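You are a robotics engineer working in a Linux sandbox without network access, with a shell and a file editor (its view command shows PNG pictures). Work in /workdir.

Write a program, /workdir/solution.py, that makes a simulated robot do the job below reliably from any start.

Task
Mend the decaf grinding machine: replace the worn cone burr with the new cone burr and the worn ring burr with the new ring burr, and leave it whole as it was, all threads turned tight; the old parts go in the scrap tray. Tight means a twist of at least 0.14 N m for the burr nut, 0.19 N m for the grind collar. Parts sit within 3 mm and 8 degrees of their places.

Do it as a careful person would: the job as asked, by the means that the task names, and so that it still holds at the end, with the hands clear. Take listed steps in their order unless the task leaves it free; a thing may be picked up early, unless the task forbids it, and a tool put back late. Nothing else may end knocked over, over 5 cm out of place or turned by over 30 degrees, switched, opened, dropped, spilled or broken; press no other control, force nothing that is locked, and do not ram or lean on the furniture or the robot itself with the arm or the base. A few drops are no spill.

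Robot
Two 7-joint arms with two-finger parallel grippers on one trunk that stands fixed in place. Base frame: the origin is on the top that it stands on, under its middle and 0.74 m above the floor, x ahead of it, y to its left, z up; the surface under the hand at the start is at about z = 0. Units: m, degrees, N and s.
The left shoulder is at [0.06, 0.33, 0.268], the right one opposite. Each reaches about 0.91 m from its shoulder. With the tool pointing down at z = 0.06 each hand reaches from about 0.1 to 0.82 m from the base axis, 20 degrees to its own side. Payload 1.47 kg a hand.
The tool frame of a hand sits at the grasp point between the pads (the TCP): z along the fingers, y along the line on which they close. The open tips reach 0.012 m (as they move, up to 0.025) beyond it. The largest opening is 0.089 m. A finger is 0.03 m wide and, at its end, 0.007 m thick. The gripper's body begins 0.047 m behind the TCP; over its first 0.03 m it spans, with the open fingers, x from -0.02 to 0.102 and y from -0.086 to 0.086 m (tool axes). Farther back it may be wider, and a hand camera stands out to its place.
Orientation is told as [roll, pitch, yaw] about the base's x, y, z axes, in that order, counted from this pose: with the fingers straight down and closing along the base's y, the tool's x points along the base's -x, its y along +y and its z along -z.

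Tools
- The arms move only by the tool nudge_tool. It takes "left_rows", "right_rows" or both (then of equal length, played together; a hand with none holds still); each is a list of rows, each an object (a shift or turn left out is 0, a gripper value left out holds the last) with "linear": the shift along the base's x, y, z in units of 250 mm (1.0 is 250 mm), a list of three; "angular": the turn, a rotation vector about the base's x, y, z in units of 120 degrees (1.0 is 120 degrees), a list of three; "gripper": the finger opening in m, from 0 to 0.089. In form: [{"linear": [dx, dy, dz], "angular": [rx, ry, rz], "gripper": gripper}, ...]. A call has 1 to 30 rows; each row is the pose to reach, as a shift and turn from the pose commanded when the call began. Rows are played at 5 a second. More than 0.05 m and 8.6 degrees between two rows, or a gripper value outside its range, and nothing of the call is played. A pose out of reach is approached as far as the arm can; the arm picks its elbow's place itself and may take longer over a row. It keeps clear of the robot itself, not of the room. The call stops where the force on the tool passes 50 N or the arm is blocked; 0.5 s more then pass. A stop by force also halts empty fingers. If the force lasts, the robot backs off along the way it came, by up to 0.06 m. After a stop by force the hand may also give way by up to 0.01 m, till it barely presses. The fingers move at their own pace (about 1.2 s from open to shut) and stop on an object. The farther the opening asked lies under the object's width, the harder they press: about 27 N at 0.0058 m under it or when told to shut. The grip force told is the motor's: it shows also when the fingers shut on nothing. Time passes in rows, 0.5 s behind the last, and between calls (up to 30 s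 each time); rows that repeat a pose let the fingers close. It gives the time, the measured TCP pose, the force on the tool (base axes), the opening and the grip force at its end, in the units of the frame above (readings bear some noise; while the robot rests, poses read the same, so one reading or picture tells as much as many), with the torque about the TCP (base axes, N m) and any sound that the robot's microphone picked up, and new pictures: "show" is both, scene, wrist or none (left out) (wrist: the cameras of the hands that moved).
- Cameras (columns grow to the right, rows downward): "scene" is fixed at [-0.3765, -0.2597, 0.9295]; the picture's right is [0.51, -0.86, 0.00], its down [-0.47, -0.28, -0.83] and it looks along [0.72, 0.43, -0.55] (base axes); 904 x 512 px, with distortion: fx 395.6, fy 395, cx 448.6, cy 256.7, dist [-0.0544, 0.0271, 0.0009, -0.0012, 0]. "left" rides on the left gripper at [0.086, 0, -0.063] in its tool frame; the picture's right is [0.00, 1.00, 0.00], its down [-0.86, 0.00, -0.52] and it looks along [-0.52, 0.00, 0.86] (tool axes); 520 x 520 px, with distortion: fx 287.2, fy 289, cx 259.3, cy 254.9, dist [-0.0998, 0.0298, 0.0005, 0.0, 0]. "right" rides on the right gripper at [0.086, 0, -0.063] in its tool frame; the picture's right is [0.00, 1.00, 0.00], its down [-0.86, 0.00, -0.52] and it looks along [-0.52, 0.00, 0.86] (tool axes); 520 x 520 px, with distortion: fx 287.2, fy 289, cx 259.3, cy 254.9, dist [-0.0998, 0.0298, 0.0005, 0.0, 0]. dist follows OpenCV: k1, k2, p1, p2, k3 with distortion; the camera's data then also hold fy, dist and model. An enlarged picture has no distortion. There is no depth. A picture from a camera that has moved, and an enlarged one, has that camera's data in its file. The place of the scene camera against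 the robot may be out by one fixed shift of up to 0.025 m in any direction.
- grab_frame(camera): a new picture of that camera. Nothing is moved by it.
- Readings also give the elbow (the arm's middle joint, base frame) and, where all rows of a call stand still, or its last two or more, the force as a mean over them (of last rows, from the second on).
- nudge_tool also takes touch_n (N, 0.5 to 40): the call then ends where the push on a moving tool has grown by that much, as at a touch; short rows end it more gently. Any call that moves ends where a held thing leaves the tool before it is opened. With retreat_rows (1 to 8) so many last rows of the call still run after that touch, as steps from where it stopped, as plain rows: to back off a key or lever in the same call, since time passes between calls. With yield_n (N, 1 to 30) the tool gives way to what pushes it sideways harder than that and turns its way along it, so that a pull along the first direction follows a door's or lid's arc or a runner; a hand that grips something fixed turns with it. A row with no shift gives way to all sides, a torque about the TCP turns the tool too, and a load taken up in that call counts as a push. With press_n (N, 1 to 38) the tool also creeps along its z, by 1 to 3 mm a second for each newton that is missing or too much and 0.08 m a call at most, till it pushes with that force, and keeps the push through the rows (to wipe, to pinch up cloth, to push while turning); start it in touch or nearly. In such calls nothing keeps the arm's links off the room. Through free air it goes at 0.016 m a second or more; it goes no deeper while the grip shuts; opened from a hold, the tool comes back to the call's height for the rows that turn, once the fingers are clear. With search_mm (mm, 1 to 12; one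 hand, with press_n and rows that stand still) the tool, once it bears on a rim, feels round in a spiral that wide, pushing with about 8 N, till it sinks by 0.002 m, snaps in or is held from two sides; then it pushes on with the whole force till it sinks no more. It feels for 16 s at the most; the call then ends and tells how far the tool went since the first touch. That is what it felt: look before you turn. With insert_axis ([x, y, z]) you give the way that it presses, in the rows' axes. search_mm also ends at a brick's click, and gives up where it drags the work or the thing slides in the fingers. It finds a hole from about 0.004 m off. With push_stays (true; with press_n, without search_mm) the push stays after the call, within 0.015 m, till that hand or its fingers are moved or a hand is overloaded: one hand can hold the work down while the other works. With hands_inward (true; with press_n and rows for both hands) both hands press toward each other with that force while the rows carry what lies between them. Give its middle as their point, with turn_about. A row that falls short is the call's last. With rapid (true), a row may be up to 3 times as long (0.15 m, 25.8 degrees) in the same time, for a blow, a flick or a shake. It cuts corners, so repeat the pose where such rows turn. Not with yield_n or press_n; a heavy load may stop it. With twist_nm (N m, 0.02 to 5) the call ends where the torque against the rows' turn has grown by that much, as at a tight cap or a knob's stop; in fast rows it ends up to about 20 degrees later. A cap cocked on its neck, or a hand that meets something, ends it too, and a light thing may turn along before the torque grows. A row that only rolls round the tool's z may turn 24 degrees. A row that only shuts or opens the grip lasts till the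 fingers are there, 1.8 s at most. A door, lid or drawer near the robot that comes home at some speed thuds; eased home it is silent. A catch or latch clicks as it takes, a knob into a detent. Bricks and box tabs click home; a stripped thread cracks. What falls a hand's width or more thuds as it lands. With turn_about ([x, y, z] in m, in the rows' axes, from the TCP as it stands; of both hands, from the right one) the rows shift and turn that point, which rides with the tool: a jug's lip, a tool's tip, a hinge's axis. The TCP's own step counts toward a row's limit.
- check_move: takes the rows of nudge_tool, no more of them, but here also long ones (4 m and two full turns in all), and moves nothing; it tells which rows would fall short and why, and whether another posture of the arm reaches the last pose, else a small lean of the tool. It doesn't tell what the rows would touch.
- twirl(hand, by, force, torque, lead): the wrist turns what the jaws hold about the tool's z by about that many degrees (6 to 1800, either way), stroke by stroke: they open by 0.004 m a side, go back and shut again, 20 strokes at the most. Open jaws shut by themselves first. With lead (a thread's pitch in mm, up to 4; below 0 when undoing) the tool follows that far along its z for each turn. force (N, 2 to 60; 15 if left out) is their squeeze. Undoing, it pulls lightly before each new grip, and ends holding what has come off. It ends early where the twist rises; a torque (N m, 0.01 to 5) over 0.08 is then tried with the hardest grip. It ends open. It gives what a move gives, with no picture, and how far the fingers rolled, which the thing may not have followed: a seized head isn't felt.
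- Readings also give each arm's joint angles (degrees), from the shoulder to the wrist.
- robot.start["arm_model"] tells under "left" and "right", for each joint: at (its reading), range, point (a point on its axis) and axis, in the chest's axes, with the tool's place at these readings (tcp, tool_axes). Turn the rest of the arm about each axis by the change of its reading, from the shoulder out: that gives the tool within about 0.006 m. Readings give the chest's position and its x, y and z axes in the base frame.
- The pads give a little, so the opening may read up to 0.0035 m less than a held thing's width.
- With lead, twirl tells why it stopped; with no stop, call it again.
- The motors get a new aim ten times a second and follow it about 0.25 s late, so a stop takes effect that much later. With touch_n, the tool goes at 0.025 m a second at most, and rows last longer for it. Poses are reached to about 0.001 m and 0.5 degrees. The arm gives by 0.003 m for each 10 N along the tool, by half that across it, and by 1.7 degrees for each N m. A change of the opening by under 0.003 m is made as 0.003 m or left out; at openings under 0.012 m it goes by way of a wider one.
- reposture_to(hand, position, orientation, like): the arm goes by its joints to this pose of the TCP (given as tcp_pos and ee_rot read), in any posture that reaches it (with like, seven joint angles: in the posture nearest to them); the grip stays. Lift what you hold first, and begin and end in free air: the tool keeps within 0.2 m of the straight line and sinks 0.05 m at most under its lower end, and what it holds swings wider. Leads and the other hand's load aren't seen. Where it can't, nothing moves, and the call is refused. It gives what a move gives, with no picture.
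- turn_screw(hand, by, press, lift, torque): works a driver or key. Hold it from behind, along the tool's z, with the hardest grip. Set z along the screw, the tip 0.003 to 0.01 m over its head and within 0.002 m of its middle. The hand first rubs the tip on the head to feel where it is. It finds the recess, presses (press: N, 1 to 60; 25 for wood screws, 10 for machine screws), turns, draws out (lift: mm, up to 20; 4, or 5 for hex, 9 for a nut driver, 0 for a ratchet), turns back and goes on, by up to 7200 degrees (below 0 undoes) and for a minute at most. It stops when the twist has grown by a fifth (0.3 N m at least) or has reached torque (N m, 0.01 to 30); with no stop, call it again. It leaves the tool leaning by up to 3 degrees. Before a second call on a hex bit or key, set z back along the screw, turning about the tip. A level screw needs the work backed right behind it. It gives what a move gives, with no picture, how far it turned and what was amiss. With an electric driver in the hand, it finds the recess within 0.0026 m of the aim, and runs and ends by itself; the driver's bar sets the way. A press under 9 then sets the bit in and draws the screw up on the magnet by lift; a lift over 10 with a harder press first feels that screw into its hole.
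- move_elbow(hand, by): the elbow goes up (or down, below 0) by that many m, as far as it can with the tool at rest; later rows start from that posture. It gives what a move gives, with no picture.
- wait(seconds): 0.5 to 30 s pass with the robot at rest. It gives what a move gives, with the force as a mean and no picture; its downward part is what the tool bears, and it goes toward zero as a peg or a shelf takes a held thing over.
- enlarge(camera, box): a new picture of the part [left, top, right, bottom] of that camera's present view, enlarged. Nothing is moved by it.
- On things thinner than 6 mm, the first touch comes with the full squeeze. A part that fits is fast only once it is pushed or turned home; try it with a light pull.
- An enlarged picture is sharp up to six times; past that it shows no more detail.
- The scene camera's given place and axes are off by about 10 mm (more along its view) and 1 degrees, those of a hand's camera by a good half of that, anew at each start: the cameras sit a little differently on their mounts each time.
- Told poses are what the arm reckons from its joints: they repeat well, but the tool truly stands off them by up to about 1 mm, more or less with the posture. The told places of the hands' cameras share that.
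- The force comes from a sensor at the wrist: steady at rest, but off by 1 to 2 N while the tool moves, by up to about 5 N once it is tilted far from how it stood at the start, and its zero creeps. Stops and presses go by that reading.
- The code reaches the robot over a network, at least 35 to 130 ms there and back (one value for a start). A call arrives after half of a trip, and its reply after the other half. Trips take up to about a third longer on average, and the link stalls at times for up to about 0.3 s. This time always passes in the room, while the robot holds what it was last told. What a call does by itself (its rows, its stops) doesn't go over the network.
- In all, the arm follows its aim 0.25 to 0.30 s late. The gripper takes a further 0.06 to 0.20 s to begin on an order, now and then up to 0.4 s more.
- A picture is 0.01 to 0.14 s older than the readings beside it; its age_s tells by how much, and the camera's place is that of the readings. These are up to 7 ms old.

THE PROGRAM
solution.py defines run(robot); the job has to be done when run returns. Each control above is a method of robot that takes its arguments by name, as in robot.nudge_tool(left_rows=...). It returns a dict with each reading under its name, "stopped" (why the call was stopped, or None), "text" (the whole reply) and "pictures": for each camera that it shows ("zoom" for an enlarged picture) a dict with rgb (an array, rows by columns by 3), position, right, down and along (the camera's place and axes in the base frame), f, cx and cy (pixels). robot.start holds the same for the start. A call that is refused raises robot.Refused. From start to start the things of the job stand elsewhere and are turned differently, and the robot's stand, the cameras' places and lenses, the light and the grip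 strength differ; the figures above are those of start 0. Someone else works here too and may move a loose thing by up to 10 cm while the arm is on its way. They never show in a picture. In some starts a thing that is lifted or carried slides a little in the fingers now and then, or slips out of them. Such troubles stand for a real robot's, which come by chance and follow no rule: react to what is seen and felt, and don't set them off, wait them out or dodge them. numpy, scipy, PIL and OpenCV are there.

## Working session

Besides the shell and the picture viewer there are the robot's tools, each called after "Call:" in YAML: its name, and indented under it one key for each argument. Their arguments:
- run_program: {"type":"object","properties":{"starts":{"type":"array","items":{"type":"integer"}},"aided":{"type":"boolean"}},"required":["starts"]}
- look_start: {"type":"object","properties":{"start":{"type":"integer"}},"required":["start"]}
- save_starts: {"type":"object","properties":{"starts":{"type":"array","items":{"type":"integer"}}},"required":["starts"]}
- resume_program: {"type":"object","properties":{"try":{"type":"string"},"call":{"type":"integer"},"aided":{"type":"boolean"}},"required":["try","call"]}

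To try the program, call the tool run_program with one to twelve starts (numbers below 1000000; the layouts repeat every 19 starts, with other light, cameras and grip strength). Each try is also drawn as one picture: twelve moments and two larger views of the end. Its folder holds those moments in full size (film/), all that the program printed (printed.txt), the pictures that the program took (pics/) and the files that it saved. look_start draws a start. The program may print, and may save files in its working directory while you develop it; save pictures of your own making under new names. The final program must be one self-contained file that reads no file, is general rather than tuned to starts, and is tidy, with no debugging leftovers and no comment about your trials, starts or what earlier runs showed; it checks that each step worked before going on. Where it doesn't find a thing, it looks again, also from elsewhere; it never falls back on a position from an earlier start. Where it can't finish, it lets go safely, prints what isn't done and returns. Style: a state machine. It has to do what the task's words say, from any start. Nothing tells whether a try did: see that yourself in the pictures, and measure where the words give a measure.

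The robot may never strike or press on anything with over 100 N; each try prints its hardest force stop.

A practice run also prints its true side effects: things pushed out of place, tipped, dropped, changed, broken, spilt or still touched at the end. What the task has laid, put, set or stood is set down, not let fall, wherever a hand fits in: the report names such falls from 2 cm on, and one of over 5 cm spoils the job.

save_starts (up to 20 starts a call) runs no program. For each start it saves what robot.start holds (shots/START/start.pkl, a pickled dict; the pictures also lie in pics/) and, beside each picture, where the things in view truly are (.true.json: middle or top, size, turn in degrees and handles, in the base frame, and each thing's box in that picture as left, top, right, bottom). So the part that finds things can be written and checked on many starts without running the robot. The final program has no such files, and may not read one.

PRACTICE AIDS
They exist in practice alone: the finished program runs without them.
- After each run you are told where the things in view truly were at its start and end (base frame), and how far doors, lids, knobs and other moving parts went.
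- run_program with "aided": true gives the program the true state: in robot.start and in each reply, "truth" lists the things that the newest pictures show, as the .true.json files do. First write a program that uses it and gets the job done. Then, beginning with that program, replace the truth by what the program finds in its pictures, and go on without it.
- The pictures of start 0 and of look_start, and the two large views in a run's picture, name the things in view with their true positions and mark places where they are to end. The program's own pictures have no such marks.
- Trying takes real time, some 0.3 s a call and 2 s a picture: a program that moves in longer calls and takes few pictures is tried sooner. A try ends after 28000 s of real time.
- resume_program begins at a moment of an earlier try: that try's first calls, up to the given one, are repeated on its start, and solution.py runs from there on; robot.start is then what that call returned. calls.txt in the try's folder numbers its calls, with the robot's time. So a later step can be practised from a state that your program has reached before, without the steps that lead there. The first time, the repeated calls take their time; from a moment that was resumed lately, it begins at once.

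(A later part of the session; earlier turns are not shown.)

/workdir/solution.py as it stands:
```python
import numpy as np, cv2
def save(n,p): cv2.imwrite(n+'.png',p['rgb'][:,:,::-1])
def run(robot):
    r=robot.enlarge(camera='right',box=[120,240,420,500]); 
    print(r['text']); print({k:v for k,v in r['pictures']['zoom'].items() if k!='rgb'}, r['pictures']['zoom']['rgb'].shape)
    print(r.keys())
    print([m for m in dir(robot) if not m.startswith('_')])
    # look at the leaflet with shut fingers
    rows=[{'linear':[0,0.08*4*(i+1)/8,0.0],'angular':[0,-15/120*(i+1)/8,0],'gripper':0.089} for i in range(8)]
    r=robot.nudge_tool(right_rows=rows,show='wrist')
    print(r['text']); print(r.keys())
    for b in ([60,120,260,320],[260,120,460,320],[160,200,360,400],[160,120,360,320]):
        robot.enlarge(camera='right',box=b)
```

View /workdir/tmp/a.png

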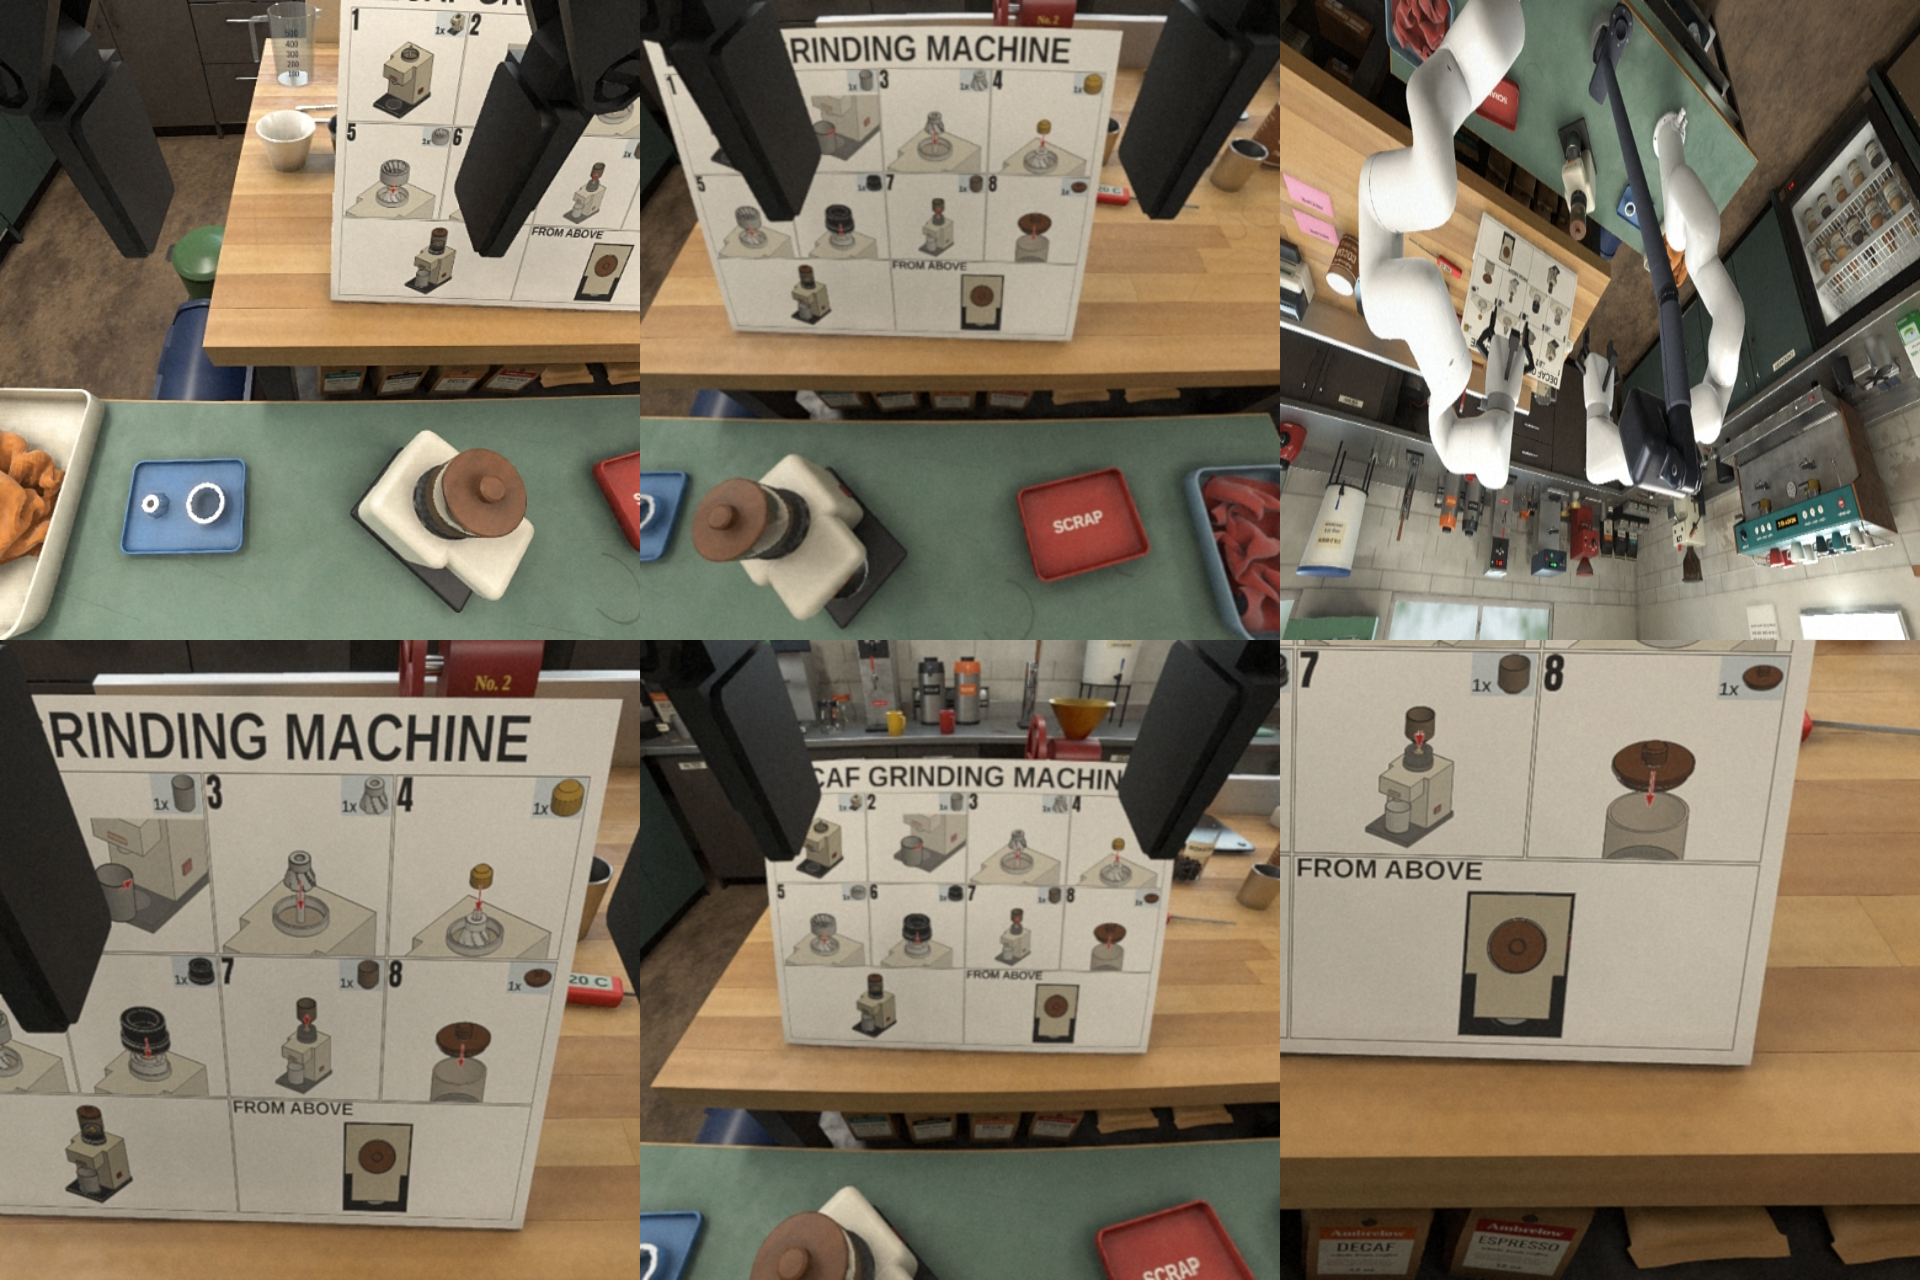

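```bash
cd /workdir; mkdir -p dev; cat > dev/lib0.py <<'E'
import numpy as np, cv2, json
from scipy.spatial.transform import Rotation as Rot
R0=np.diag([-1.,1,-1])
class B:
    def __init__(s,robot):
        s.r=robot; s.last=robot.start; s.truth={}; s.take(robot.start)
    def take(s,r):
        if 'time_s' in r: s.last=r
        for t in (r.get('truth') or []):
            s.truth[t['name']]=t
        return r
    def pos(s,h): return np.array(s.last[h+'_tcp_pos'],float)
    def rot(s,h): return Rot.from_euler('xyz',s.last[h+'_ee_rot'],degrees=True)
    def brief(s,h,tag='',r=None):
        r=r or s.last
        std=('time_s','left_','right_','chest')
        extra=[l for l in r['text'].split('\n') if not l.startswith(std)]
        print(f"[{r['time_s']}] {tag} {h} p={r[h+'_tcp_pos']} rot={r[h+'_ee_rot']} F={r[h+'_ft_force']} T={r[h+'_wrist_torque']} gap={r[h+'_finger_gap']} gf={r[h+'_finger_force']} j7={r[h+'_joint angles'][6]} stop={r['stopped']}",extra)
    def go(s,h,p=None,rpy=None,d=None,grip=None,step=0.04,astep=8,hold=0,tag='go',**kw):
        p0=s.pos(h); r0=s.rot(h)
        dp=np.zeros(3) if p is None else np.array(p)-p0
        if d is not None: dp=np.array(d,float)
        rv=np.zeros(3) if rpy is None else (Rot.from_euler('xyz',rpy,degrees=True)*r0.inv()).as_rotvec(degrees=True)
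        n=int(max(1,np.ceil(np.linalg.norm(dp)/step),np.ceil(np.linalg.norm(rv)/astep)))
        n=min(n,30-hold)
        rows=[]
        for i in list(range(1,n+1))+[n]*hold:
            row={'linear':list(dp*i/n/0.25),'angular':list(rv*i/n/120)}
            if grip is not None: row['gripper']=grip
            rows.append(row)
        r=s.take(s.r.nudge_tool(**{h+'_rows':rows},**kw)); s.brief(h,tag); return r
    def proj(s,pic,P):
        v=np.array(P)-pic['position']; z=v@pic['along']; x=v@pic['right']/z; y=v@pic['down']/z
        k=pic.get('dist',[0]*5); r2=x*x+y*y; f=1+k[0]*r2+k[1]*r2*r2
        return np.array([pic['cx']+pic['f']*x*f,pic['cy']+pic.get('fy',pic['f'])*y*f]),z
    def zoom(s,h,P,size):
        r=s.last
        R=s.rot(h).as_matrix()@R0
        pic={'position':s.pos(h)+R@[0.086,0,-0.063],'right':R@[0,1,0],'down':R@[-0.856,0,-0.517],'along':R@[-0.517,0,0.856],'f':287.2,'cx':259.3,'cy':254.9,'dist':[-0.0998,0.0298]}
        u,z=s.proj(pic,P); w=max(44,size/2/z*287)
        u=np.clip(u,w,520-w)
        return s.take(s.r.enlarge(camera=h,box=[int(u[0]-w),int(u[1]-w),int(u[0]+w),int(u[1]+w)]))
    def tr(s,*names):
        for n in names or s.truth:
            t=s.truth.get(n)
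            if t: print('   T',n,{k:v for k,v in t.items() if k not in('name','box')})
E
cat > dev/e1.py <<'E'
def run(robot):
    b=B(robot)
    print(type(robot.start['truth']))
    b.go('right',d=[0,0.08,0],rpy=[0,-15,0])
    for bx in ([170,315,258,403],[92,315,180,403],[330,245,418,333],[252,245,340,333],[172,245,260,333]):
        robot.enlarge(camera='right',box=bx)
    b.go('right',p=[0.3,-0.3,0.4],rpy=[0,0,0])
    b.go('left',p=[0.30,0.346,0.07],rpy=[0,0,0],show='wrist')
    b.zoom('left',[0.301,0.38,0.018],0.05); b.zoom('left',[0.304,0.312,0.017],0.07)
    b.go('left',p=[0.37,0.346,0.07],rpy=[0,0,0],show='wrist')
    b.zoom('left',[0.301,0.38,0.018],0.05); b.zoom('left',[0.304,0.312,0.017],0.07)
    b.go('left',p=[0.3,0.3,0.32])
    b.go('left',p=[0.295,0.055,0.30],show='wrist')
    b.go('left',p=[0.295,0.055,0.206],show='wrist',step=0.02)
    b.go('left',grip=0.05,hold=2,show='wrist')
    for i in range(6):
        b.go('left',d=[0,0,0.003],hold=2)
    b.go('left',d=[0,0,0.05],step=0.01,hold=2,show='both')
    b.tr()
E
cat dev/lib0.py dev/e1.py > solution.py
cat > dev/mont.py <<'E'
import sys,cv2,glob,numpy as np
# mont.py run size cols pattern...
run=glob.glob(f'runs/{sys.argv[1]}*')[0]; size=int(sys.argv[2]); cols=int(sys.argv[3])
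fs=[]
for p in sys.argv[4:]: fs+=sorted(glob.glob(f'{run}/pics/{p}*.png') or glob.glob(f'{run}/{p}*.png'))
ims=[]
for f in fs:
    im=cv2.imread(f); h,w=im.shape[:2]; k=size/max(h,w)
    im=cv2.resize(im,None,fx=k,fy=k,interpolation=cv2.INTER_AREA); c=np.zeros((size,size,3),np.uint8); c[:im.shape[0],:im.shape[1]]=im[:size,:size]
    cv2.putText(c,f.split('/')[-1][:-4],(3,14),0,0.5,(0,255,255),1); ims.append(c)
while len(ims)%cols: ims.append(ims[0]*0)
cv2.imwrite('tmp/a.png',np.vstack([np.hstack(ims[i:i+cols]) for i in range(0,len(ims),cols)]))
E
```

```text
(no output)
```

Call:
run_program:
  starts: [0]
  aided: true

```text
start 0: the program ran to its end; ended at 28 s after 24 calls; force stops 0; side effects: burr hopper is still touched; picture: runs/003_start0/film.png
truly, at the start (base frame, m): decaf grinder middle [0.281, 0.038, 0.087], turned -42.0 degrees; new cone burr middle [0.301, 0.38, 0.018], turned -87.0 degrees; new ring burr middle [0.304, 0.312, 0.017], turned -87.0 degrees; dose hopper middle [0.295, 0.055, 0.197], turned -42.0 degrees; hopper lid middle [0.295, 0.055, 0.233], turned -42.0 degrees; catch cup middle [0.251, 0.005, 0.042], turned -42.0 degrees; grind collar middle [0.295, 0.055, 0.161], turned -42.0 degrees; burr scrap tray top [0.302, -0.285, 0.006], turned -79.0 degrees; burr change leaflet middle [0.595, -0.054, 0.293], turned -92.0 degrees
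truly, at the end (base frame, m): decaf grinder middle [0.281, 0.038, 0.087], turned -42.0 degrees; new cone burr middle [0.301, 0.38, 0.018], turned -87.0 degrees; new ring burr middle [0.304, 0.312, 0.017], turned -87.0 degrees; dose hopper middle [0.295, 0.054, 0.265], turned -42.0 degrees; hopper lid middle [0.295, 0.054, 0.301], turned -42.0 degrees; catch cup middle [0.251, 0.005, 0.042], turned -42.0 degrees; burr nut middle [0.295, 0.055, 0.172], turned -42.0 degrees; grind collar middle [0.295, 0.055, 0.161], turned -42.0 degrees; worn cone burr middle [0.295, 0.055, 0.152], turned -42.0 degrees; worn ring burr middle [0.295, 0.055, 0.151], turned -42.0 degrees; burr scrap tray top [0.302, -0.285, 0.006], turned -79.0 degrees; burr change leaflet middle [0.595, -0.054, 0.293], turned -92.0 degrees; scrap tray middle [0.302, -0.285, 0.013], turned -79.0 degrees; spares tray middle [0.303, 0.342, 0.008], turned -87.0 degrees; red napkin middle [0.264, -0.533, 0.018], its own corners [[0.197, -0.45, 0.005], [0.176, -0.61, 0.005], [0.356, -0.594, 0.005], [0.324, -0.449, 0.005]], 33% lying open

   T dose hopper {'centre': [0.295, 0.054, 0.265], 'size': [0.06, 0.06, 0.06], 'yaw': -42.0, 'tilt': 0, 'foot_top_z': [0.235, 0.295]}
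   T hopper lid {'centre': [0.295, 0.054, 0.301], 'size': [0.06, 0.06, 0.026], 'yaw': -42.0, 'tilt': 0, 'foot_top_z': [0.288, 0.314]}
   T catch cup {'centre': [0.251, 0.005, 0.042], 'size': [0.055, 0.054, 0.056], 'yaw': -42.0, 'tilt': 0, 'foot_top_z': [0.014, 0.07]}
   T grind collar {'centre': [0.295, 0.055, 0.161], 'size': [0.063, 0.063, 0.036], 'yaw': -42.0, 'tilt': 0, 'foot_top_z': [0.143, 0.179]}
   T burr scrap tray {'top': [0.302, -0.285, 0.006], 'size': [0.144, 0.104], 'yaw': -79.0}
   T burr change leaflet {'centre': [0.595, -0.054, 0.293], 'size': [0.42, 0.193, 0.265], 'yaw': -92.0, 'tilt': 0, 'foot_top_z': [0.16, 0.425]}
   T scrap tray {'centre': [0.302, -0.285, 0.013], 'size': [0.15, 0.11, 0.026], 'yaw': -79.0, 'tilt': 0, 'foot_top_z': [0.0, 0.026]}
   T red napkin {'centre': [0.264, -0.533, 0.018], 'corners': [[0.187, -0.457, 0.005], [0.176, -0.611, 0.017], [0.341, -0.613, 0.006], [0.324, -0.449, 0.005]], 'top_z': 0.049, 'own_corners': [[0.197, -0.45, 0.005], [0.176, -0.61, 0.005], [0.356, -0.594, 0.005], [0.324, -0.449, 0.005]], 'lies_open': 0.33}
   T spares tray {'centre': [0.303, 0.342, 0.008], 'size': [0.15, 0.11, 0.016], 'yaw': -87.0, 'tilt': 0, 'foot_top_z': [0.0, 0.016]}
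   T laundry basket {'centre': [0.306, 0.598, 0.023], 'size': [0.22, 0.275, 0.045], 'yaw': -90.0, 'tilt': 0, 'foot_top_z': [0.0, 0.045]}
   T orange t-shirt {'centre': [0.313, 0.604, 0.036], 'corners': [[0.239, 0.517, 0.01], [0.337, 0.517, 0.006], [0.392, 0.659, 0.042], [0.25, 0.688, 0.013]], 'top_z': 0.11, 'own_corners': [[0.258, 0.522, 0.006], [0.25, 0.688, 0.013], [0.287, 0.655, 0.015], [0.309, 0.573, 0.005]], 'lies_open': 0.19, 'neck': [0.322, 0.664, 0.009]}
   T coffee bag {'centre': [0.669, 0.133, -0.147], 'size': [0.098, 0.062, 0.185], 'yaw': -94.0, 'tilt': 0, 'foot_top_z': [-0.24, -0.055]}
   T cupping bowl {'centre': [0.78, 0.22, 0.191], 'size': [0.088, 0.084, 0.061], 'yaw': -90.0, 'tilt': 0, 'foot_top_z': [0.16, 0.221]}
   T burr nut {'centre': [0.295, 0.055, 0.172], 'size': [0.021, 0.021, 0.015], 'yaw': -42.0, 'tilt': 0, 'foot_top_z': [0.164, 0.179]}
   T worn cone burr {'centre': [0.295, 0.055, 0.152], 'size': [0.031, 0.031, 0.024], 'yaw': -42.0, 'tilt': 0, 'foot_top_z': [0.14, 0.164]}
   T worn ring burr {'centre': [0.295, 0.055, 0.151], 'size': [0.048, 0.048, 0.022], 'yaw': -42.0, 'tilt': 0, 'foot_top_z': [0.14, 0.162]}
```

```bash
cd /workdir; grep -v '^   T' runs/003_start0/printed.txt; ls runs/003_start0/pics/*.png | xargs -n1 basename | tr '\n' ' '; python3 dev/mont.py 003 480 4 002 003 004 005 006 009 010 011 012 013 014 016 017 018 024
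```

```text
<class 'list'>
[1.0] go right p=[0.3686, -0.0517, 0.4817] rot=[-0.2, -14.7, -0.1] F=[-0.1, -0.3, -0.1] T=[0.03, -0.02, 0.01] gap=0.0888 gf=0.2 j7=-129.6 stop=None ["right joints allow a turn about the tool's z of: [310.0, -50.0]"]
[4.0] go right p=[0.2996, -0.3003, 0.3995] rot=[0.2, -0.1, 0.2] F=[0.0, -0.2, 0.0] T=[0.03, 0.01, 0.0] gap=0.0888 gf=0.1 j7=-145.1 stop=None ["right joints allow a turn about the tool's z of: [360.0, -100.0]"]
[6.8] go left p=[0.3004, 0.3453, 0.0704] rot=[-0.1, 0.1, 0.0] F=[0.7, 0.3, 0.1] T=[-0.04, 0.1, 0.0] gap=0.0888 gf=0.0 j7=-157.7 stop=None ["left joints allow a turn about the tool's z of: [40.0, -360.0]"]
[8.5] go left p=[0.3701, 0.3467, 0.0698] rot=[0.4, -0.1, 0.0] F=[0.6, 0.8, -0.3] T=[-0.12, 0.09, 0.01] gap=0.0888 gf=0.1 j7=-162.7 stop=None ["left joints allow a turn about the tool's z of: [40.0, -360.0]"]
[11.0] go left p=[0.2996, 0.3, 0.3196] rot=[0.1, -0.2, 0.1] F=[0.2, 0.4, -0.1] T=[-0.07, 0.03, 0.0] gap=0.0888 gf=0.0 j7=-152.1 stop=None ["left joints allow a turn about the tool's z of: [110.0, -360.0]"]
[13.9] go left p=[0.2955, 0.0554, 0.3008] rot=[0.0, -0.2, 0.0] F=[0.6, 0.3, -0.3] T=[-0.04, 0.09, 0.01] gap=0.0888 gf=0.1 j7=-129.4 stop=None ["left joints allow a turn about the tool's z of: [50.0, -350.0]"]
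[16.3] go left p=[0.2941, 0.0541, 0.2057] rot=[0.0, -0.1, 0.0] F=[0.5, -0.1, -0.3] T=[0.01, 0.08, 0.0] gap=0.0888 gf=0.1 j7=-129.3 stop=None ["left joints allow a turn about the tool's z of: [50.0, -350.0]"]
[18.2] go left p=[0.2941, 0.0541, 0.2059] rot=[0.0, -0.1, 0.0] F=[0.2, -0.2, 0.1] T=[-0.02, 0.05, 0.0] gap=0.06 gf=24.1 j7=-129.3 stop=None ["left joints allow a turn about the tool's z of: [50.0, -350.0]"]
[19.5] go left p=[0.294, 0.0543, 0.2089] rot=[0.0, -0.1, 0.0] F=[0.6, -0.3, -1.0] T=[0.04, 0.09, 0.0] gap=0.06 gf=24.6 j7=-129.3 stop=None ["left joints allow a turn about the tool's z of: [50.0, -350.0]"]
[20.7] go left p=[0.2939, 0.0544, 0.2117] rot=[0.0, -0.1, 0.0] F=[0.8, -0.1, -0.5] T=[0.0, 0.12, 0.0] gap=0.06 gf=24.6 j7=-129.3 stop=None ["left joints allow a turn about the tool's z of: [50.0, -350.0]"]
[22.0] go left p=[0.2943, 0.0542, 0.2146] rot=[0.0, -0.1, 0.0] F=[0.5, 0.2, -0.7] T=[-0.05, 0.08, 0.01] gap=0.06 gf=24.3 j7=-129.3 stop=None ["left joints allow a turn about the tool's z of: [50.0, -350.0]"]
[23.3] go left p=[0.2943, 0.0542, 0.2175] rot=[0.0, -0.1, 0.0] F=[0.5, 0.0, -0.4] T=[-0.01, 0.08, 0.0] gap=0.06 gf=24.6 j7=-129.3 stop=None ["left joints allow a turn about the tool's z of: [50.0, -350.0]"]
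[24.6] go left p=[0.2939, 0.0544, 0.2202] rot=[0.1, -0.1, 0.0] F=[0.5, 0.4, -0.7] T=[-0.05, 0.08, 0.0] gap=0.06 gf=24.8 j7=-129.3 stop=None ["left joints allow a turn about the tool's z of: [50.0, -350.0]"]
[25.9] go left p=[0.2941, 0.0541, 0.224] rot=[0.0, -0.1, 0.0] F=[0.4, 0.4, -0.6] T=[-0.06, 0.06, 0.0] gap=0.06 gf=24.6 j7=-129.3 stop=None ["left joints allow a turn about the tool's z of: [50.0, -350.0]"]
[28.0] go left p=[0.2942, 0.0541, 0.2738] rot=[0.0, -0.1, 0.0] F=[0.6, 0.0, -1.0] T=[-0.01, 0.08, 0.01] gap=0.06 gf=24.7 j7=-129.3 stop=None ["left joints allow a turn about the tool's z of: [50.0, -350.0]"]
000_left.png 000_right.png 000_scene.png 002_zoom.png 003_zoom.png 004_zoom.png 005_zoom.png 006_zoom.png 008_left.png 010_zoom.png 011_zoom.png 012_left.png 013_zoom.png 014_zoom.png 016_left.png 018_left.png 019_left.png 028_left.png 028_scene.png 
```

View /workdir/tmp/a.png

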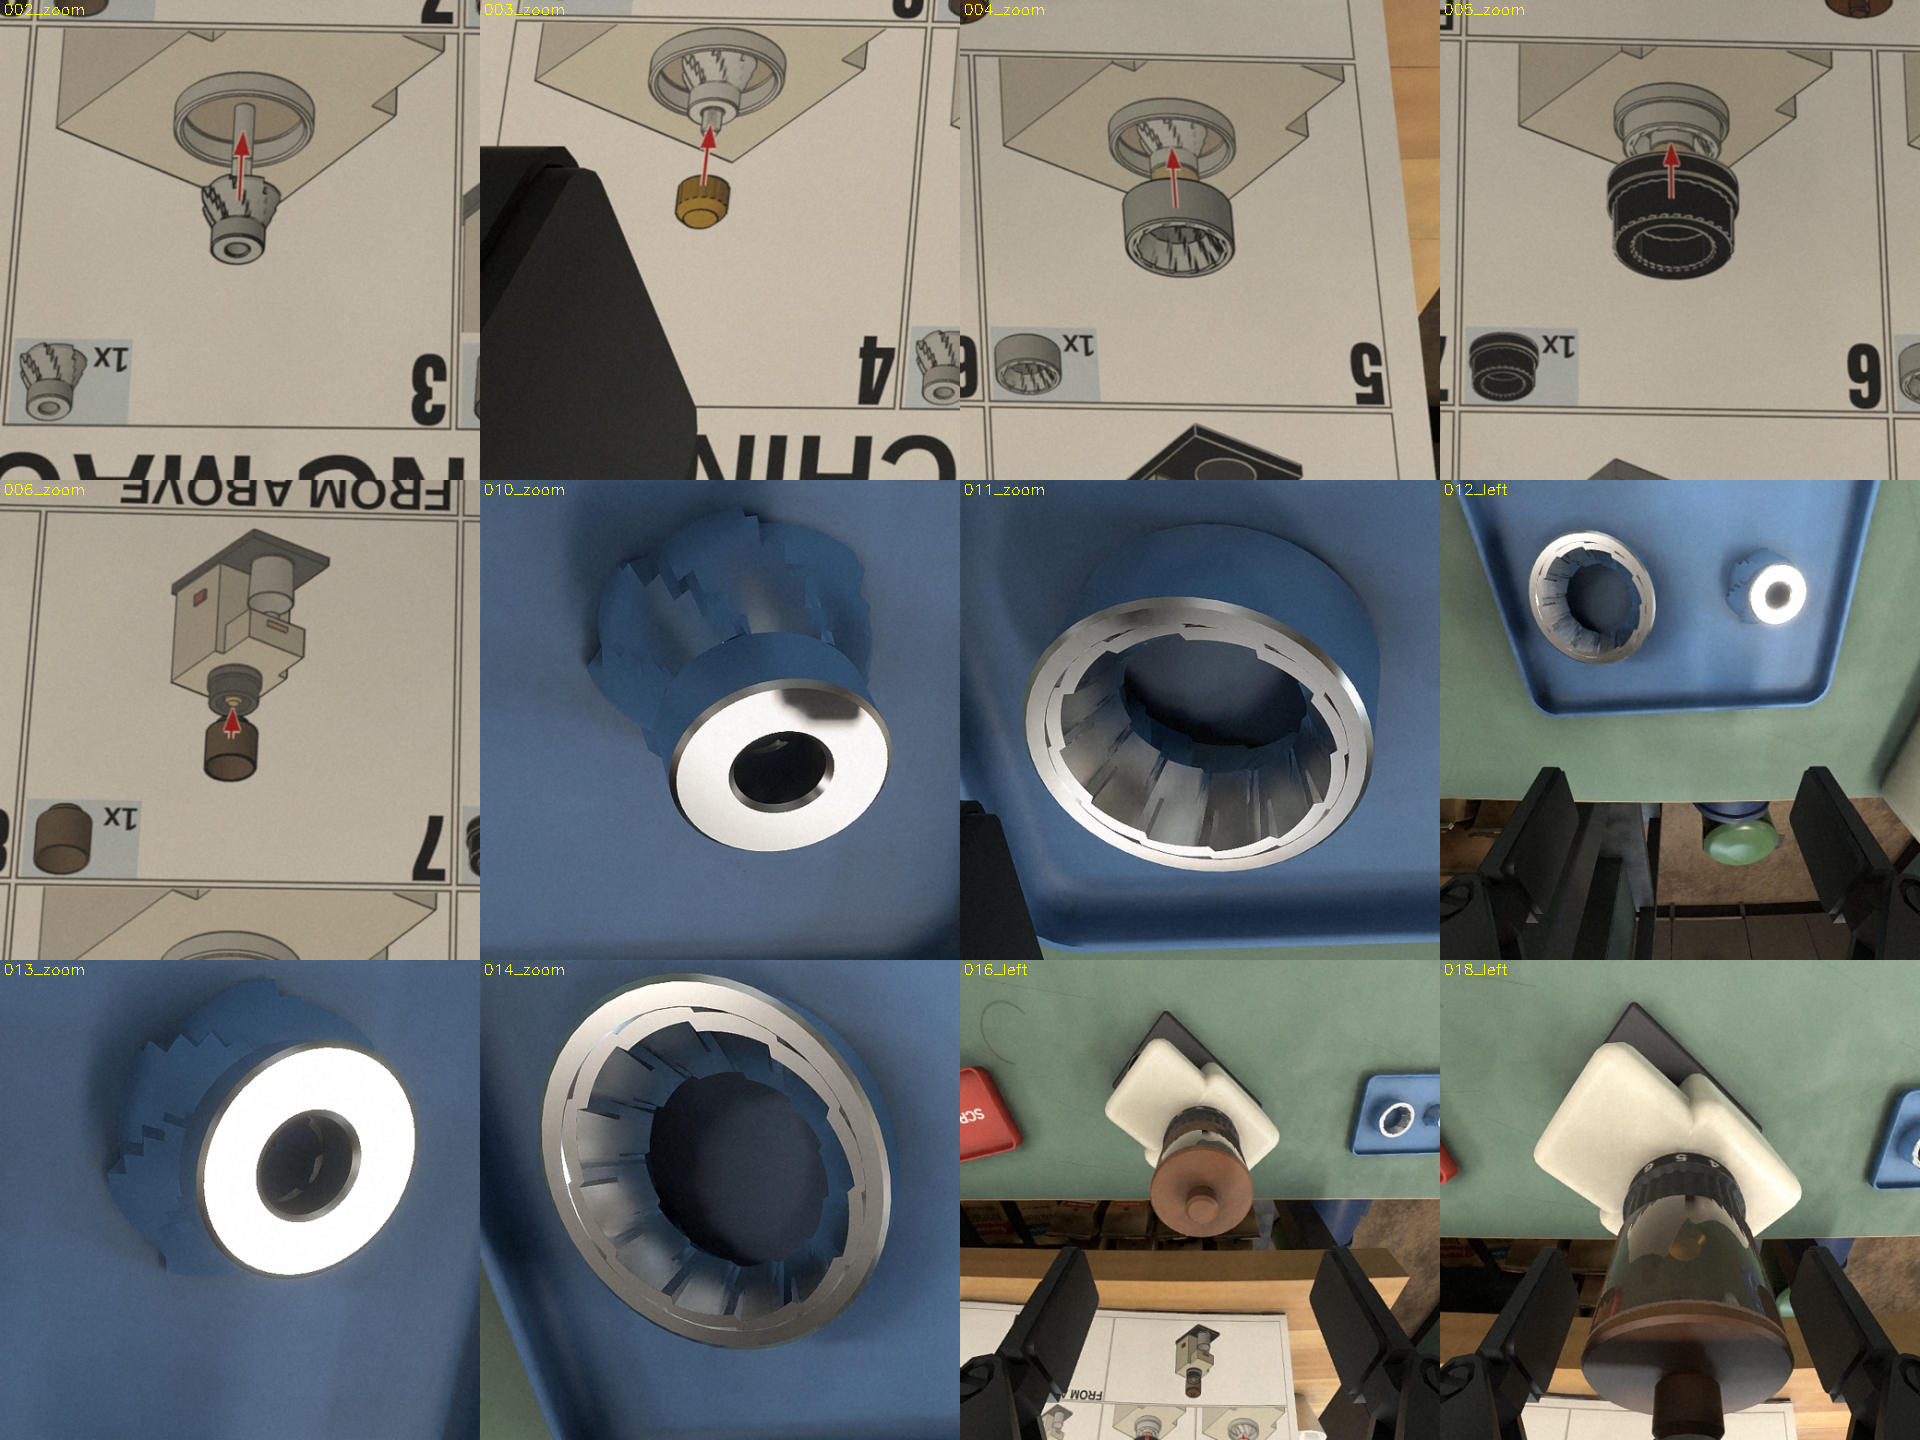

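```bash
cd /workdir; python3 - <<'E'
s=open('dev/lib0.py').read()
s=s.replace("s.r=robot; s.last=robot.start; s.truth={}; s.take(robot.start)","s.r=robot; s.last=robot.start; s.truth={}; s.take(robot.start); s.cmd={}; s.sync('left'); s.sync('right')\n    def sync(s,h): s.cmd[h]=(s.pos(h),s.rot(h))\n    def call(s,name,h,**kw):\n        r=s.take(getattr(s.r,name)(hand=h,**kw)); s.brief(h,name); s.sync(h); return r")
s=s.replace("p0=s.pos(h); r0=s.rot(h)","p0,r0=s.cmd[h]")
s=s.replace("s.brief(h,tag); return r","s.brief(h,tag)\n        s.cmd[h]=(p0+dp,Rot.from_rotvec(rv,degrees=True)*r0)\n        if r['stopped'] or 'press_n' in kw or 'yield_n' in kw: s.sync(h)\n        return r")
open('dev/lib0.py','w').write(s)
E
cat > dev/e1.py <<'E'
def run(robot):
    b=B(robot); A=np.array([0.295,0.055]); h='left'
    at=lambda xy,z:[xy[0],xy[1],z]
    b.go('right',p=[0.3,-0.3,0.4],rpy=[0,0,0])
    b.go(h,p=at(A,0.30))
    b.go(h,p=at(A,0.206),step=0.02)
    b.go(h,grip=0.05,hold=2)
    b.go(h,p=at(A,0.30),step=0.02)
    b.go(h,p=[0.29,-0.12,0.3])
    b.go(h,p=[0.29,-0.12,0.05],show='wrist')
    b.go(h,d=[0,0,-0.02],step=0.002,touch_n=3)
    b.go(h,grip=0.089,hold=2)
    b.go(h,p=[0.29,-0.12,0.3],show='wrist'); b.tr('dose hopper','hopper lid')
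    b.go(h,p=at(A,0.26),show='wrist'); b.zoom(h,at(A,0.165),0.08)
    b.go(h,p=at(A,0.172),step=0.02,show='wrist')
    b.go(h,grip=0.04,hold=2)
    b.call('twirl',h,by=-90,force=30,lead=-2)
    b.take(robot.grab_frame(camera=h)); b.tr('grind collar','decaf grinder')
    b.call('twirl',h,by=-180,force=30,lead=-2)
    b.take(robot.grab_frame(camera=h)); b.tr('grind collar','decaf grinder')
E
cat dev/lib0.py dev/e1.py > solution.py
```

```text
(no output)
```

Call:
run_program:
  starts: [0]
  aided: true

```text
start 0: the program ran to its end; ended at 44 s after 18 calls; force stops 0; side effects: none; picture: runs/004_start0/film.png
truly, at the start (base frame, m): decaf grinder middle [0.281, 0.038, 0.087], turned -42.0 degrees; new cone burr middle [0.301, 0.38, 0.018], turned -87.0 degrees; new ring burr middle [0.304, 0.312, 0.017], turned -87.0 degrees; dose hopper middle [0.295, 0.055, 0.197], turned -42.0 degrees; hopper lid middle [0.295, 0.055, 0.233], turned -42.0 degrees; catch cup middle [0.251, 0.005, 0.042], turned -42.0 degrees; grind collar middle [0.295, 0.055, 0.161], turned -42.0 degrees; burr scrap tray top [0.302, -0.285, 0.006], turned -79.0 degrees; burr change leaflet middle [0.595, -0.054, 0.293], turned -92.0 degrees
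truly, at the end (base frame, m): decaf grinder middle [0.281, 0.038, 0.087], turned -42.0 degrees; new ring burr middle [0.304, 0.312, 0.017], turned -87.0 degrees; dose hopper middle [0.291, -0.12, 0.03], turned -42.0 degrees; hopper lid middle [0.291, -0.12, 0.066], turned -42.0 degrees; catch cup middle [0.251, 0.005, 0.042], turned -42.0 degrees; burr nut middle [0.295, 0.055, 0.172], turned -42.0 degrees; grind collar middle [0.295, 0.055, 0.163], turned -132.0 degrees; worn cone burr middle [0.295, 0.055, 0.152], turned -42.0 degrees; worn ring burr middle [0.295, 0.055, 0.151], turned -42.0 degrees; burr scrap tray top [0.302, -0.285, 0.006], turned -79.0 degrees; burr change leaflet middle [0.595, -0.054, 0.293], turned -92.0 degrees; spares tray middle [0.303, 0.342, 0.008], turned -87.0 degrees; scrap tray middle [0.302, -0.285, 0.013], turned -79.0 degrees; coffee bag middle [0.572, 0.01, -0.147], turned -84.0 degrees; coffee bag middle [0.574, 0.128, -0.147], turned -87.0 degrees; red napkin middle [0.264, -0.533, 0.018], its own corners [[0.197, -0.45, 0.005], [0.176, -0.61, 0.005], [0.356, -0.594, 0.005], [0.324, -0.449, 0.005]], 33% lying open
row's line, as far along as the tool got ["left joints allow a turn about the tool's z of: [100.0, -330.0]", "stopped in row 8 (left hand): the force on the tool changed by as much as was asked; the commanded pose now lies on the row's line, as far along as the tool got"]
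[17.8] go left p=[0.2906, -0.1206, 0.0389] rot=[0.0, 0.0, 0.0] F=[0.3, 0.0, -0.4] T=[0.0, 0.04, 0.01] gap=0.0888 gf=0.0 j7=-116.4 stop=None ["left joints allow a turn about the tool's z of: [100.0, -330.0]"]
[19.9] go left p=[0.2894, -0.1193, 0.2999] rot=[0.0, 0.0, 0.0] F=[1.0, -0.1, -0.2] T=[0.0, 0.14, 0.01] gap=0.0888 gf=0.0 j7=-116.7 stop=None ["left joints allow a turn about the tool's z of: [60.0, -290.0]"]
   T dose hopper {'centre': [0.291, -0.12, 0.03], 'size': [0.06, 0.06, 0.06], 'yaw': -42.0, 'tilt': 0, 'foot_top_z': [0.0, 0.06]}
   T hopper lid {'centre': [0.291, -0.12, 0.066], 'size': [0.06, 0.06, 0.026], 'yaw': -42.0, 'tilt': 0, 'foot_top_z': [0.053, 0.079]}
[21.5] go left p=[0.2941, 0.0559, 0.2597] rot=[-0.2, 0.0, 0.0] F=[0.3, -0.1, 0.1] T=[0.03, 0.05, 0.0] gap=0.0888 gf=0.2 j7=-128.8 stop=None ["left joints allow a turn about the tool's z of: [50.0, -350.0]"]
[23.4] go left p=[0.2946, 0.0557, 0.1721] rot=[0.1, 0.1, 0.1] F=[0.2, 0.3, -0.1] T=[-0.06, 0.03, 0.01] gap=0.0888 gf=0.0 j7=-129.0 stop=None ["left joints allow a turn about the tool's z of: [50.0, -350.0]"]
[25.5] go left p=[0.2947, 0.0547, 0.1724] rot=[-0.1, 0.0, 0.0] F=[0.0, -2.7, -0.1] T=[-0.02, 0.02, -0.01] gap=0.0627 gf=27.1 j7=-129.1 stop=None ["left joints allow a turn about the tool's z of: [50.0, -350.0]"]
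[32.8] twirl left p=[0.2952, 0.0538, 0.1729] rot=[-0.1, 0.0, 90.1] F=[0.2, 0.3, -0.3] T=[-0.05, 0.03, 0.01] gap=0.0784 gf=0.0 j7=-43.4 stop=None ['fingers rolled: -90.0', 'strokes: 2']
   T grind collar {'centre': [0.295, 0.055, 0.162], 'size': [0.063, 0.063, 0.036], 'yaw': 48.0, 'tilt': 0, 'foot_top_z': [0.144, 0.18]}
   T decaf grinder {'centre': [0.281, 0.038, 0.087], 'size': [0.112, 0.164, 0.174], 'yaw': -42.0, 'tilt': 0, 'foot_top_z': [0.0, 0.174]}
[43.9] twirl left p=[0.2955, 0.0556, 0.1738] rot=[-0.1, 0.0, -90.0] F=[0.3, 0.3, 0.1] T=[-0.05, 0.04, 0.01] gap=0.0784 gf=0.0 j7=127.0 stop=None ['fingers rolled: -180.0', 'strokes: 2']
   T grind collar {'centre': [0.295, 0.055, 0.163], 'size': [0.063, 0.063, 0.036], 'yaw': -132.0, 'tilt': 0, 'foot_top_z': [0.145, 0.181]}
   T decaf grinder {'centre': [0.281, 0.038, 0.087], 'size': [0.112, 0.164, 0.174], 'yaw': -42.0, 'tilt': 0, 'foot_top_z': [0.0, 0.174]}
```

```bash
cd /workdir; cat runs/004_start0/printed.txt; cat runs/004_start0/calls.txt | tail -3; python3 dev/mont.py 004 400 4 00[1-9] 01 02
```

```text
[1.6] go right p=[0.2998, -0.2999, 0.3994] rot=[0.1, 0.0, 0.0] F=[-0.1, -0.1, 0.3] T=[0.01, -0.01, 0.0] gap=0.0888 gf=0.0 j7=-147.0 stop=None ["right joints allow a turn about the tool's z of: [360.0, -100.0]"]
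[3.3] go left p=[0.2949, 0.0545, 0.3001] rot=[0.2, 0.0, 0.0] F=[0.4, 0.7, 0.0] T=[-0.1, 0.06, 0.0] gap=0.0888 gf=0.1 j7=-128.3 stop=None ["left joints allow a turn about the tool's z of: [50.0, -350.0]"]
[4.9] go left p=[0.2953, 0.0549, 0.2061] rot=[0.0, 0.0, 0.0] F=[0.7, 0.1, 0.0] T=[-0.01, 0.11, 0.01] gap=0.0888 gf=0.1 j7=-128.6 stop=None ["left joints allow a turn about the tool's z of: [50.0, -350.0]"]
[6.8] go left p=[0.2952, 0.0551, 0.2061] rot=[0.0, 0.0, 0.0] F=[0.8, 0.4, 0.2] T=[-0.04, 0.12, 0.01] gap=0.06 gf=25.0 j7=-128.6 stop=None ["left joints allow a turn about the tool's z of: [50.0, -350.0]"]
[8.4] go left p=[0.295, 0.0551, 0.3005] rot=[0.0, 0.0, 0.0] F=[0.5, 0.4, -1.0] T=[-0.07, 0.08, 0.0] gap=0.06 gf=24.1 j7=-128.5 stop=None ["left joints allow a turn about the tool's z of: [50.0, -350.0]"]
[10.9] go left p=[0.2909, -0.1198, 0.3007] rot=[0.0, 0.0, 0.0] F=[0.4, 0.4, -1.0] T=[-0.06, 0.07, 0.01] gap=0.06 gf=25.0 j7=-117.0 stop=None ["left joints allow a turn about the tool's z of: [50.0, -290.0]"]
[13.7] go left p=[0.2903, -0.1199, 0.05] rot=[0.0, 0.0, 0.0] F=[0.3, -0.2, -0.7] T=[0.02, 0.04, 0.0] gap=0.06 gf=24.2 j7=-116.5 stop=None ["left joints allow a turn about the tool's z of: [100.0, -330.0]"]
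[15.9] go left p=[0.2906, -0.1206, 0.039] rot=[0.0, 0.0, 0.0] F=[0.5, -0.1, -0.2] T=[-0.02, 0.05, 0.0] gap=0.06 gf=24.2 j7=-116.4 stop=stopped in row 8 (left hand): the force on the tool changed by as much as was asked; the commanded pose now lies on the row's line, as far along as the tool got ["left joints allow a turn about the tool's z of: [100.0, -330.0]", "stopped in row 8 (left hand): the force on the tool changed by as much as was asked; the commanded pose now lies on the row's line, as far along as the tool got"]
[17.8] go left p=[0.2906, -0.1206, 0.0389] rot=[0.0, 0.0, 0.0] F=[0.3, 0.0, -0.4] T=[0.0, 0.04, 0.01] gap=0.0888 gf=0.0 j7=-116.4 stop=None ["left joints allow a turn about the tool's z of: [100.0, -330.0]"]
[19.9] go left p=[0.2894, -0.1193, 0.2999] rot=[0.0, 0.0, 0.0] F=[1.0, -0.1, -0.2] T=[0.0, 0.14, 0.01] gap=0.0888 gf=0.0 j7=-116.7 stop=None ["left joints allow a turn about the tool's z of: [60.0, -290.0]"]
   T dose hopper {'centre': [0.291, -0.12, 0.03], 'size': [0.06, 0.06, 0.06], 'yaw': -42.0, 'tilt': 0, 'foot_top_z': [0.0, 0.06]}
   T hopper lid {'centre': [0.291, -0.12, 0.066], 'size': [0.06, 0.06, 0.026], 'yaw': -42.0, 'tilt': 0, 'foot_top_z': [0.053, 0.079]}
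[21.5] go left p=[0.2941, 0.0559, 0.2597] rot=[-0.2, 0.0, 0.0] F=[0.3, -0.1, 0.1] T=[0.03, 0.05, 0.0] gap=0.0888 gf=0.2 j7=-128.8 stop=None ["left joints allow a turn about the tool's z of: [50.0, -350.0]"]
[23.4] go left p=[0.2946, 0.0557, 0.1721] rot=[0.1, 0.1, 0.1] F=[0.2, 0.3, -0.1] T=[-0.06, 0.03, 0.01] gap=0.0888 gf=0.0 j7=-129.0 stop=None ["left joints allow a turn about the tool's z of: [50.0, -350.0]"]
[25.5] go left p=[0.2947, 0.0547, 0.1724] rot=[-0.1, 0.0, 0.0] F=[0.0, -2.7, -0.1] T=[-0.02, 0.02, -0.01] gap=0.0627 gf=27.1 j7=-129.1 stop=None ["left joints allow a turn about the tool's z of: [50.0, -350.0]"]
[32.8] twirl left p=[0.2952, 0.0538, 0.1729] rot=[-0.1, 0.0, 90.1] F=[0.2, 0.3, -0.3] T=[-0.05, 0.03, 0.01] gap=0.0784 gf=0.0 j7=-43.4 stop=None ['fingers rolled: -90.0', 'strokes: 2']
   T grind collar {'centre': [0.295, 0.055, 0.162], 'size': [0.063, 0.063, 0.036], 'yaw': 48.0, 'tilt': 0, 'foot_top_z': [0.144, 0.18]}
   T decaf grinder {'centre': [0.281, 0.038, 0.087], 'size': [0.112, 0.164, 0.174], 'yaw': -42.0, 'tilt': 0, 'foot_top_z': [0.0, 0.174]}
[43.9] twirl left p=[0.2955, 0.0556, 0.1738] rot=[-0.1, 0.0, -90.0] F=[0.3, 0.3, 0.1] T=[-0.05, 0.04, 0.01] gap=0.0784 gf=0.0 j7=127.0 stop=None ['fingers rolled: -180.0', 'strokes: 2']
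   T grind collar {'centre': [0.295, 0.055, 0.163], 'size': [0.063, 0.063, 0.036], 'yaw': -132.0, 'tilt': 0, 'foot_top_z': [0.145, 0.181]}
   T decaf grinder {'centre': [0.281, 0.038, 0.087], 'size': [0.112, 0.164, 0.174], 'yaw': -42.0, 'tilt': 0, 'foot_top_z': [0.0, 0.174]}
16 33.0 s grab_frame
17 43.9 s twirl
18 44.0 s grab_frame
```

View /workdir/tmp/a.png

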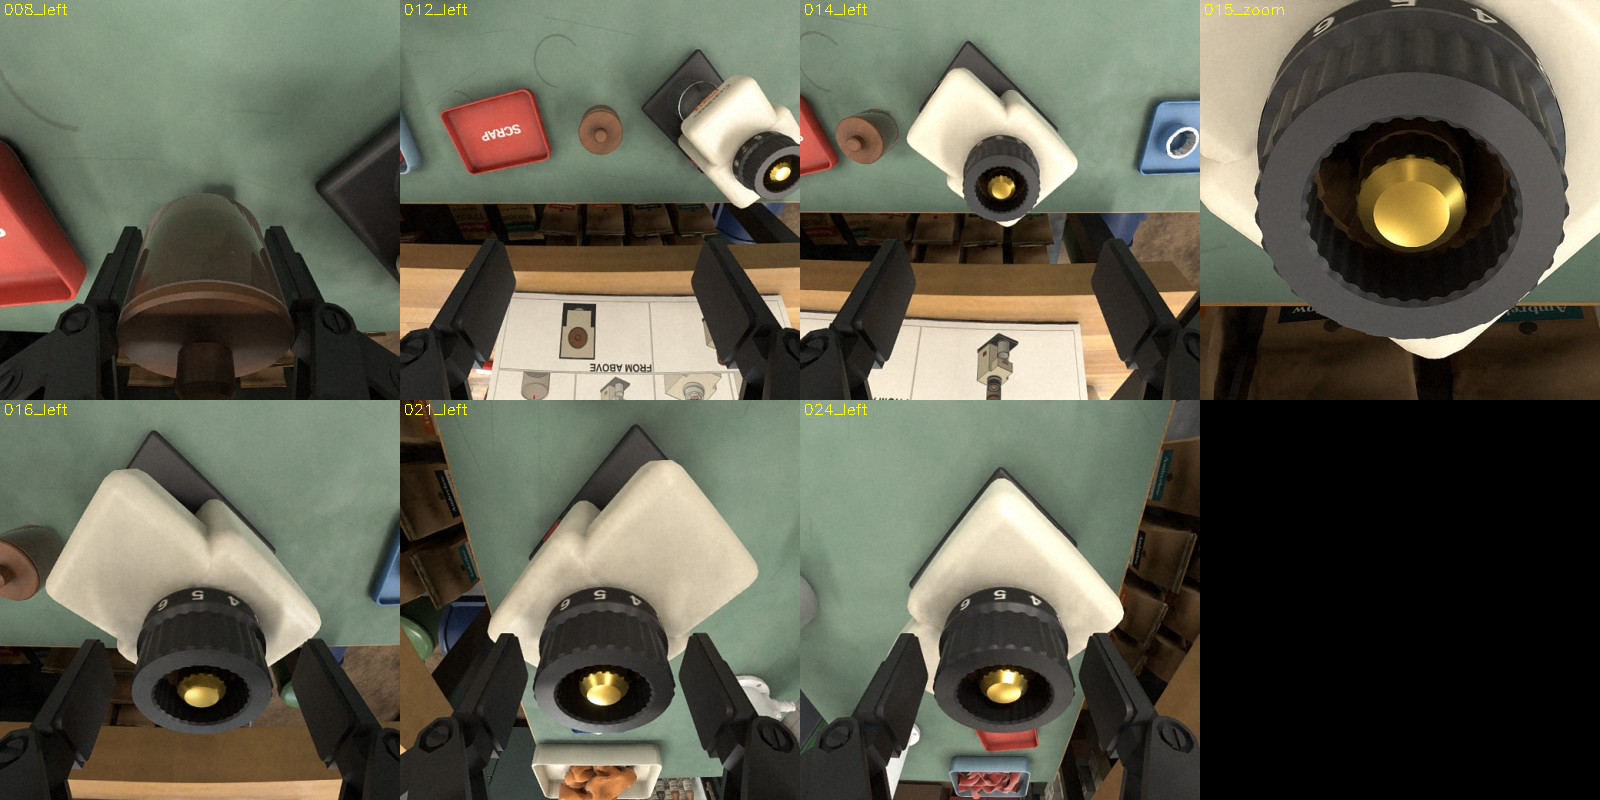

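```bash
cd /workdir; python3 - <<'E'
s=open('dev/lib0.py').read()
s=s.replace("R0=np.diag","import builtins\ndef print(*a):\n    with open('log.txt','a') as f: builtins.print(*a,file=f)\nR0=np.diag",1)
s=s.replace("if not l.startswith(std)]","if not l.startswith(std) and 'joints allow' not in l and l!=r['stopped']]")
s=s.replace("stop={r['stopped']}","stop={(r['stopped'] or '')[:90]}")
s=s.replace("{k:v for k,v in t.items() if k not in('name','box')}","t.get('centre'),t.get('yaw'),t.get('tilt'),t.get('foot_top_z')")
open('dev/lib0.py','w').write(s)
E
cat > dev/e1.py <<'E'
def run(robot):
    b=B(robot); A=np.array([0.295,0.055]); h='left'
    at=lambda xy,z:[xy[0],xy[1],z]
    b.call('twirl',h,by=-1500,force=30,lead=-2.5)
    b.take(robot.grab_frame(camera=h)); b.tr('grind collar','decaf grinder')
    b.go(h,d=[0,0,0.004],hold=2)
    b.go(h,d=[0,0,0.004],hold=2)
    b.go(h,d=[0,0,0.06],hold=2,step=0.01,show='wrist');b.tr('grind collar','worn ring burr')
E
cat dev/lib0.py dev/e1.py > solution.py
```

```text
(no output)
```

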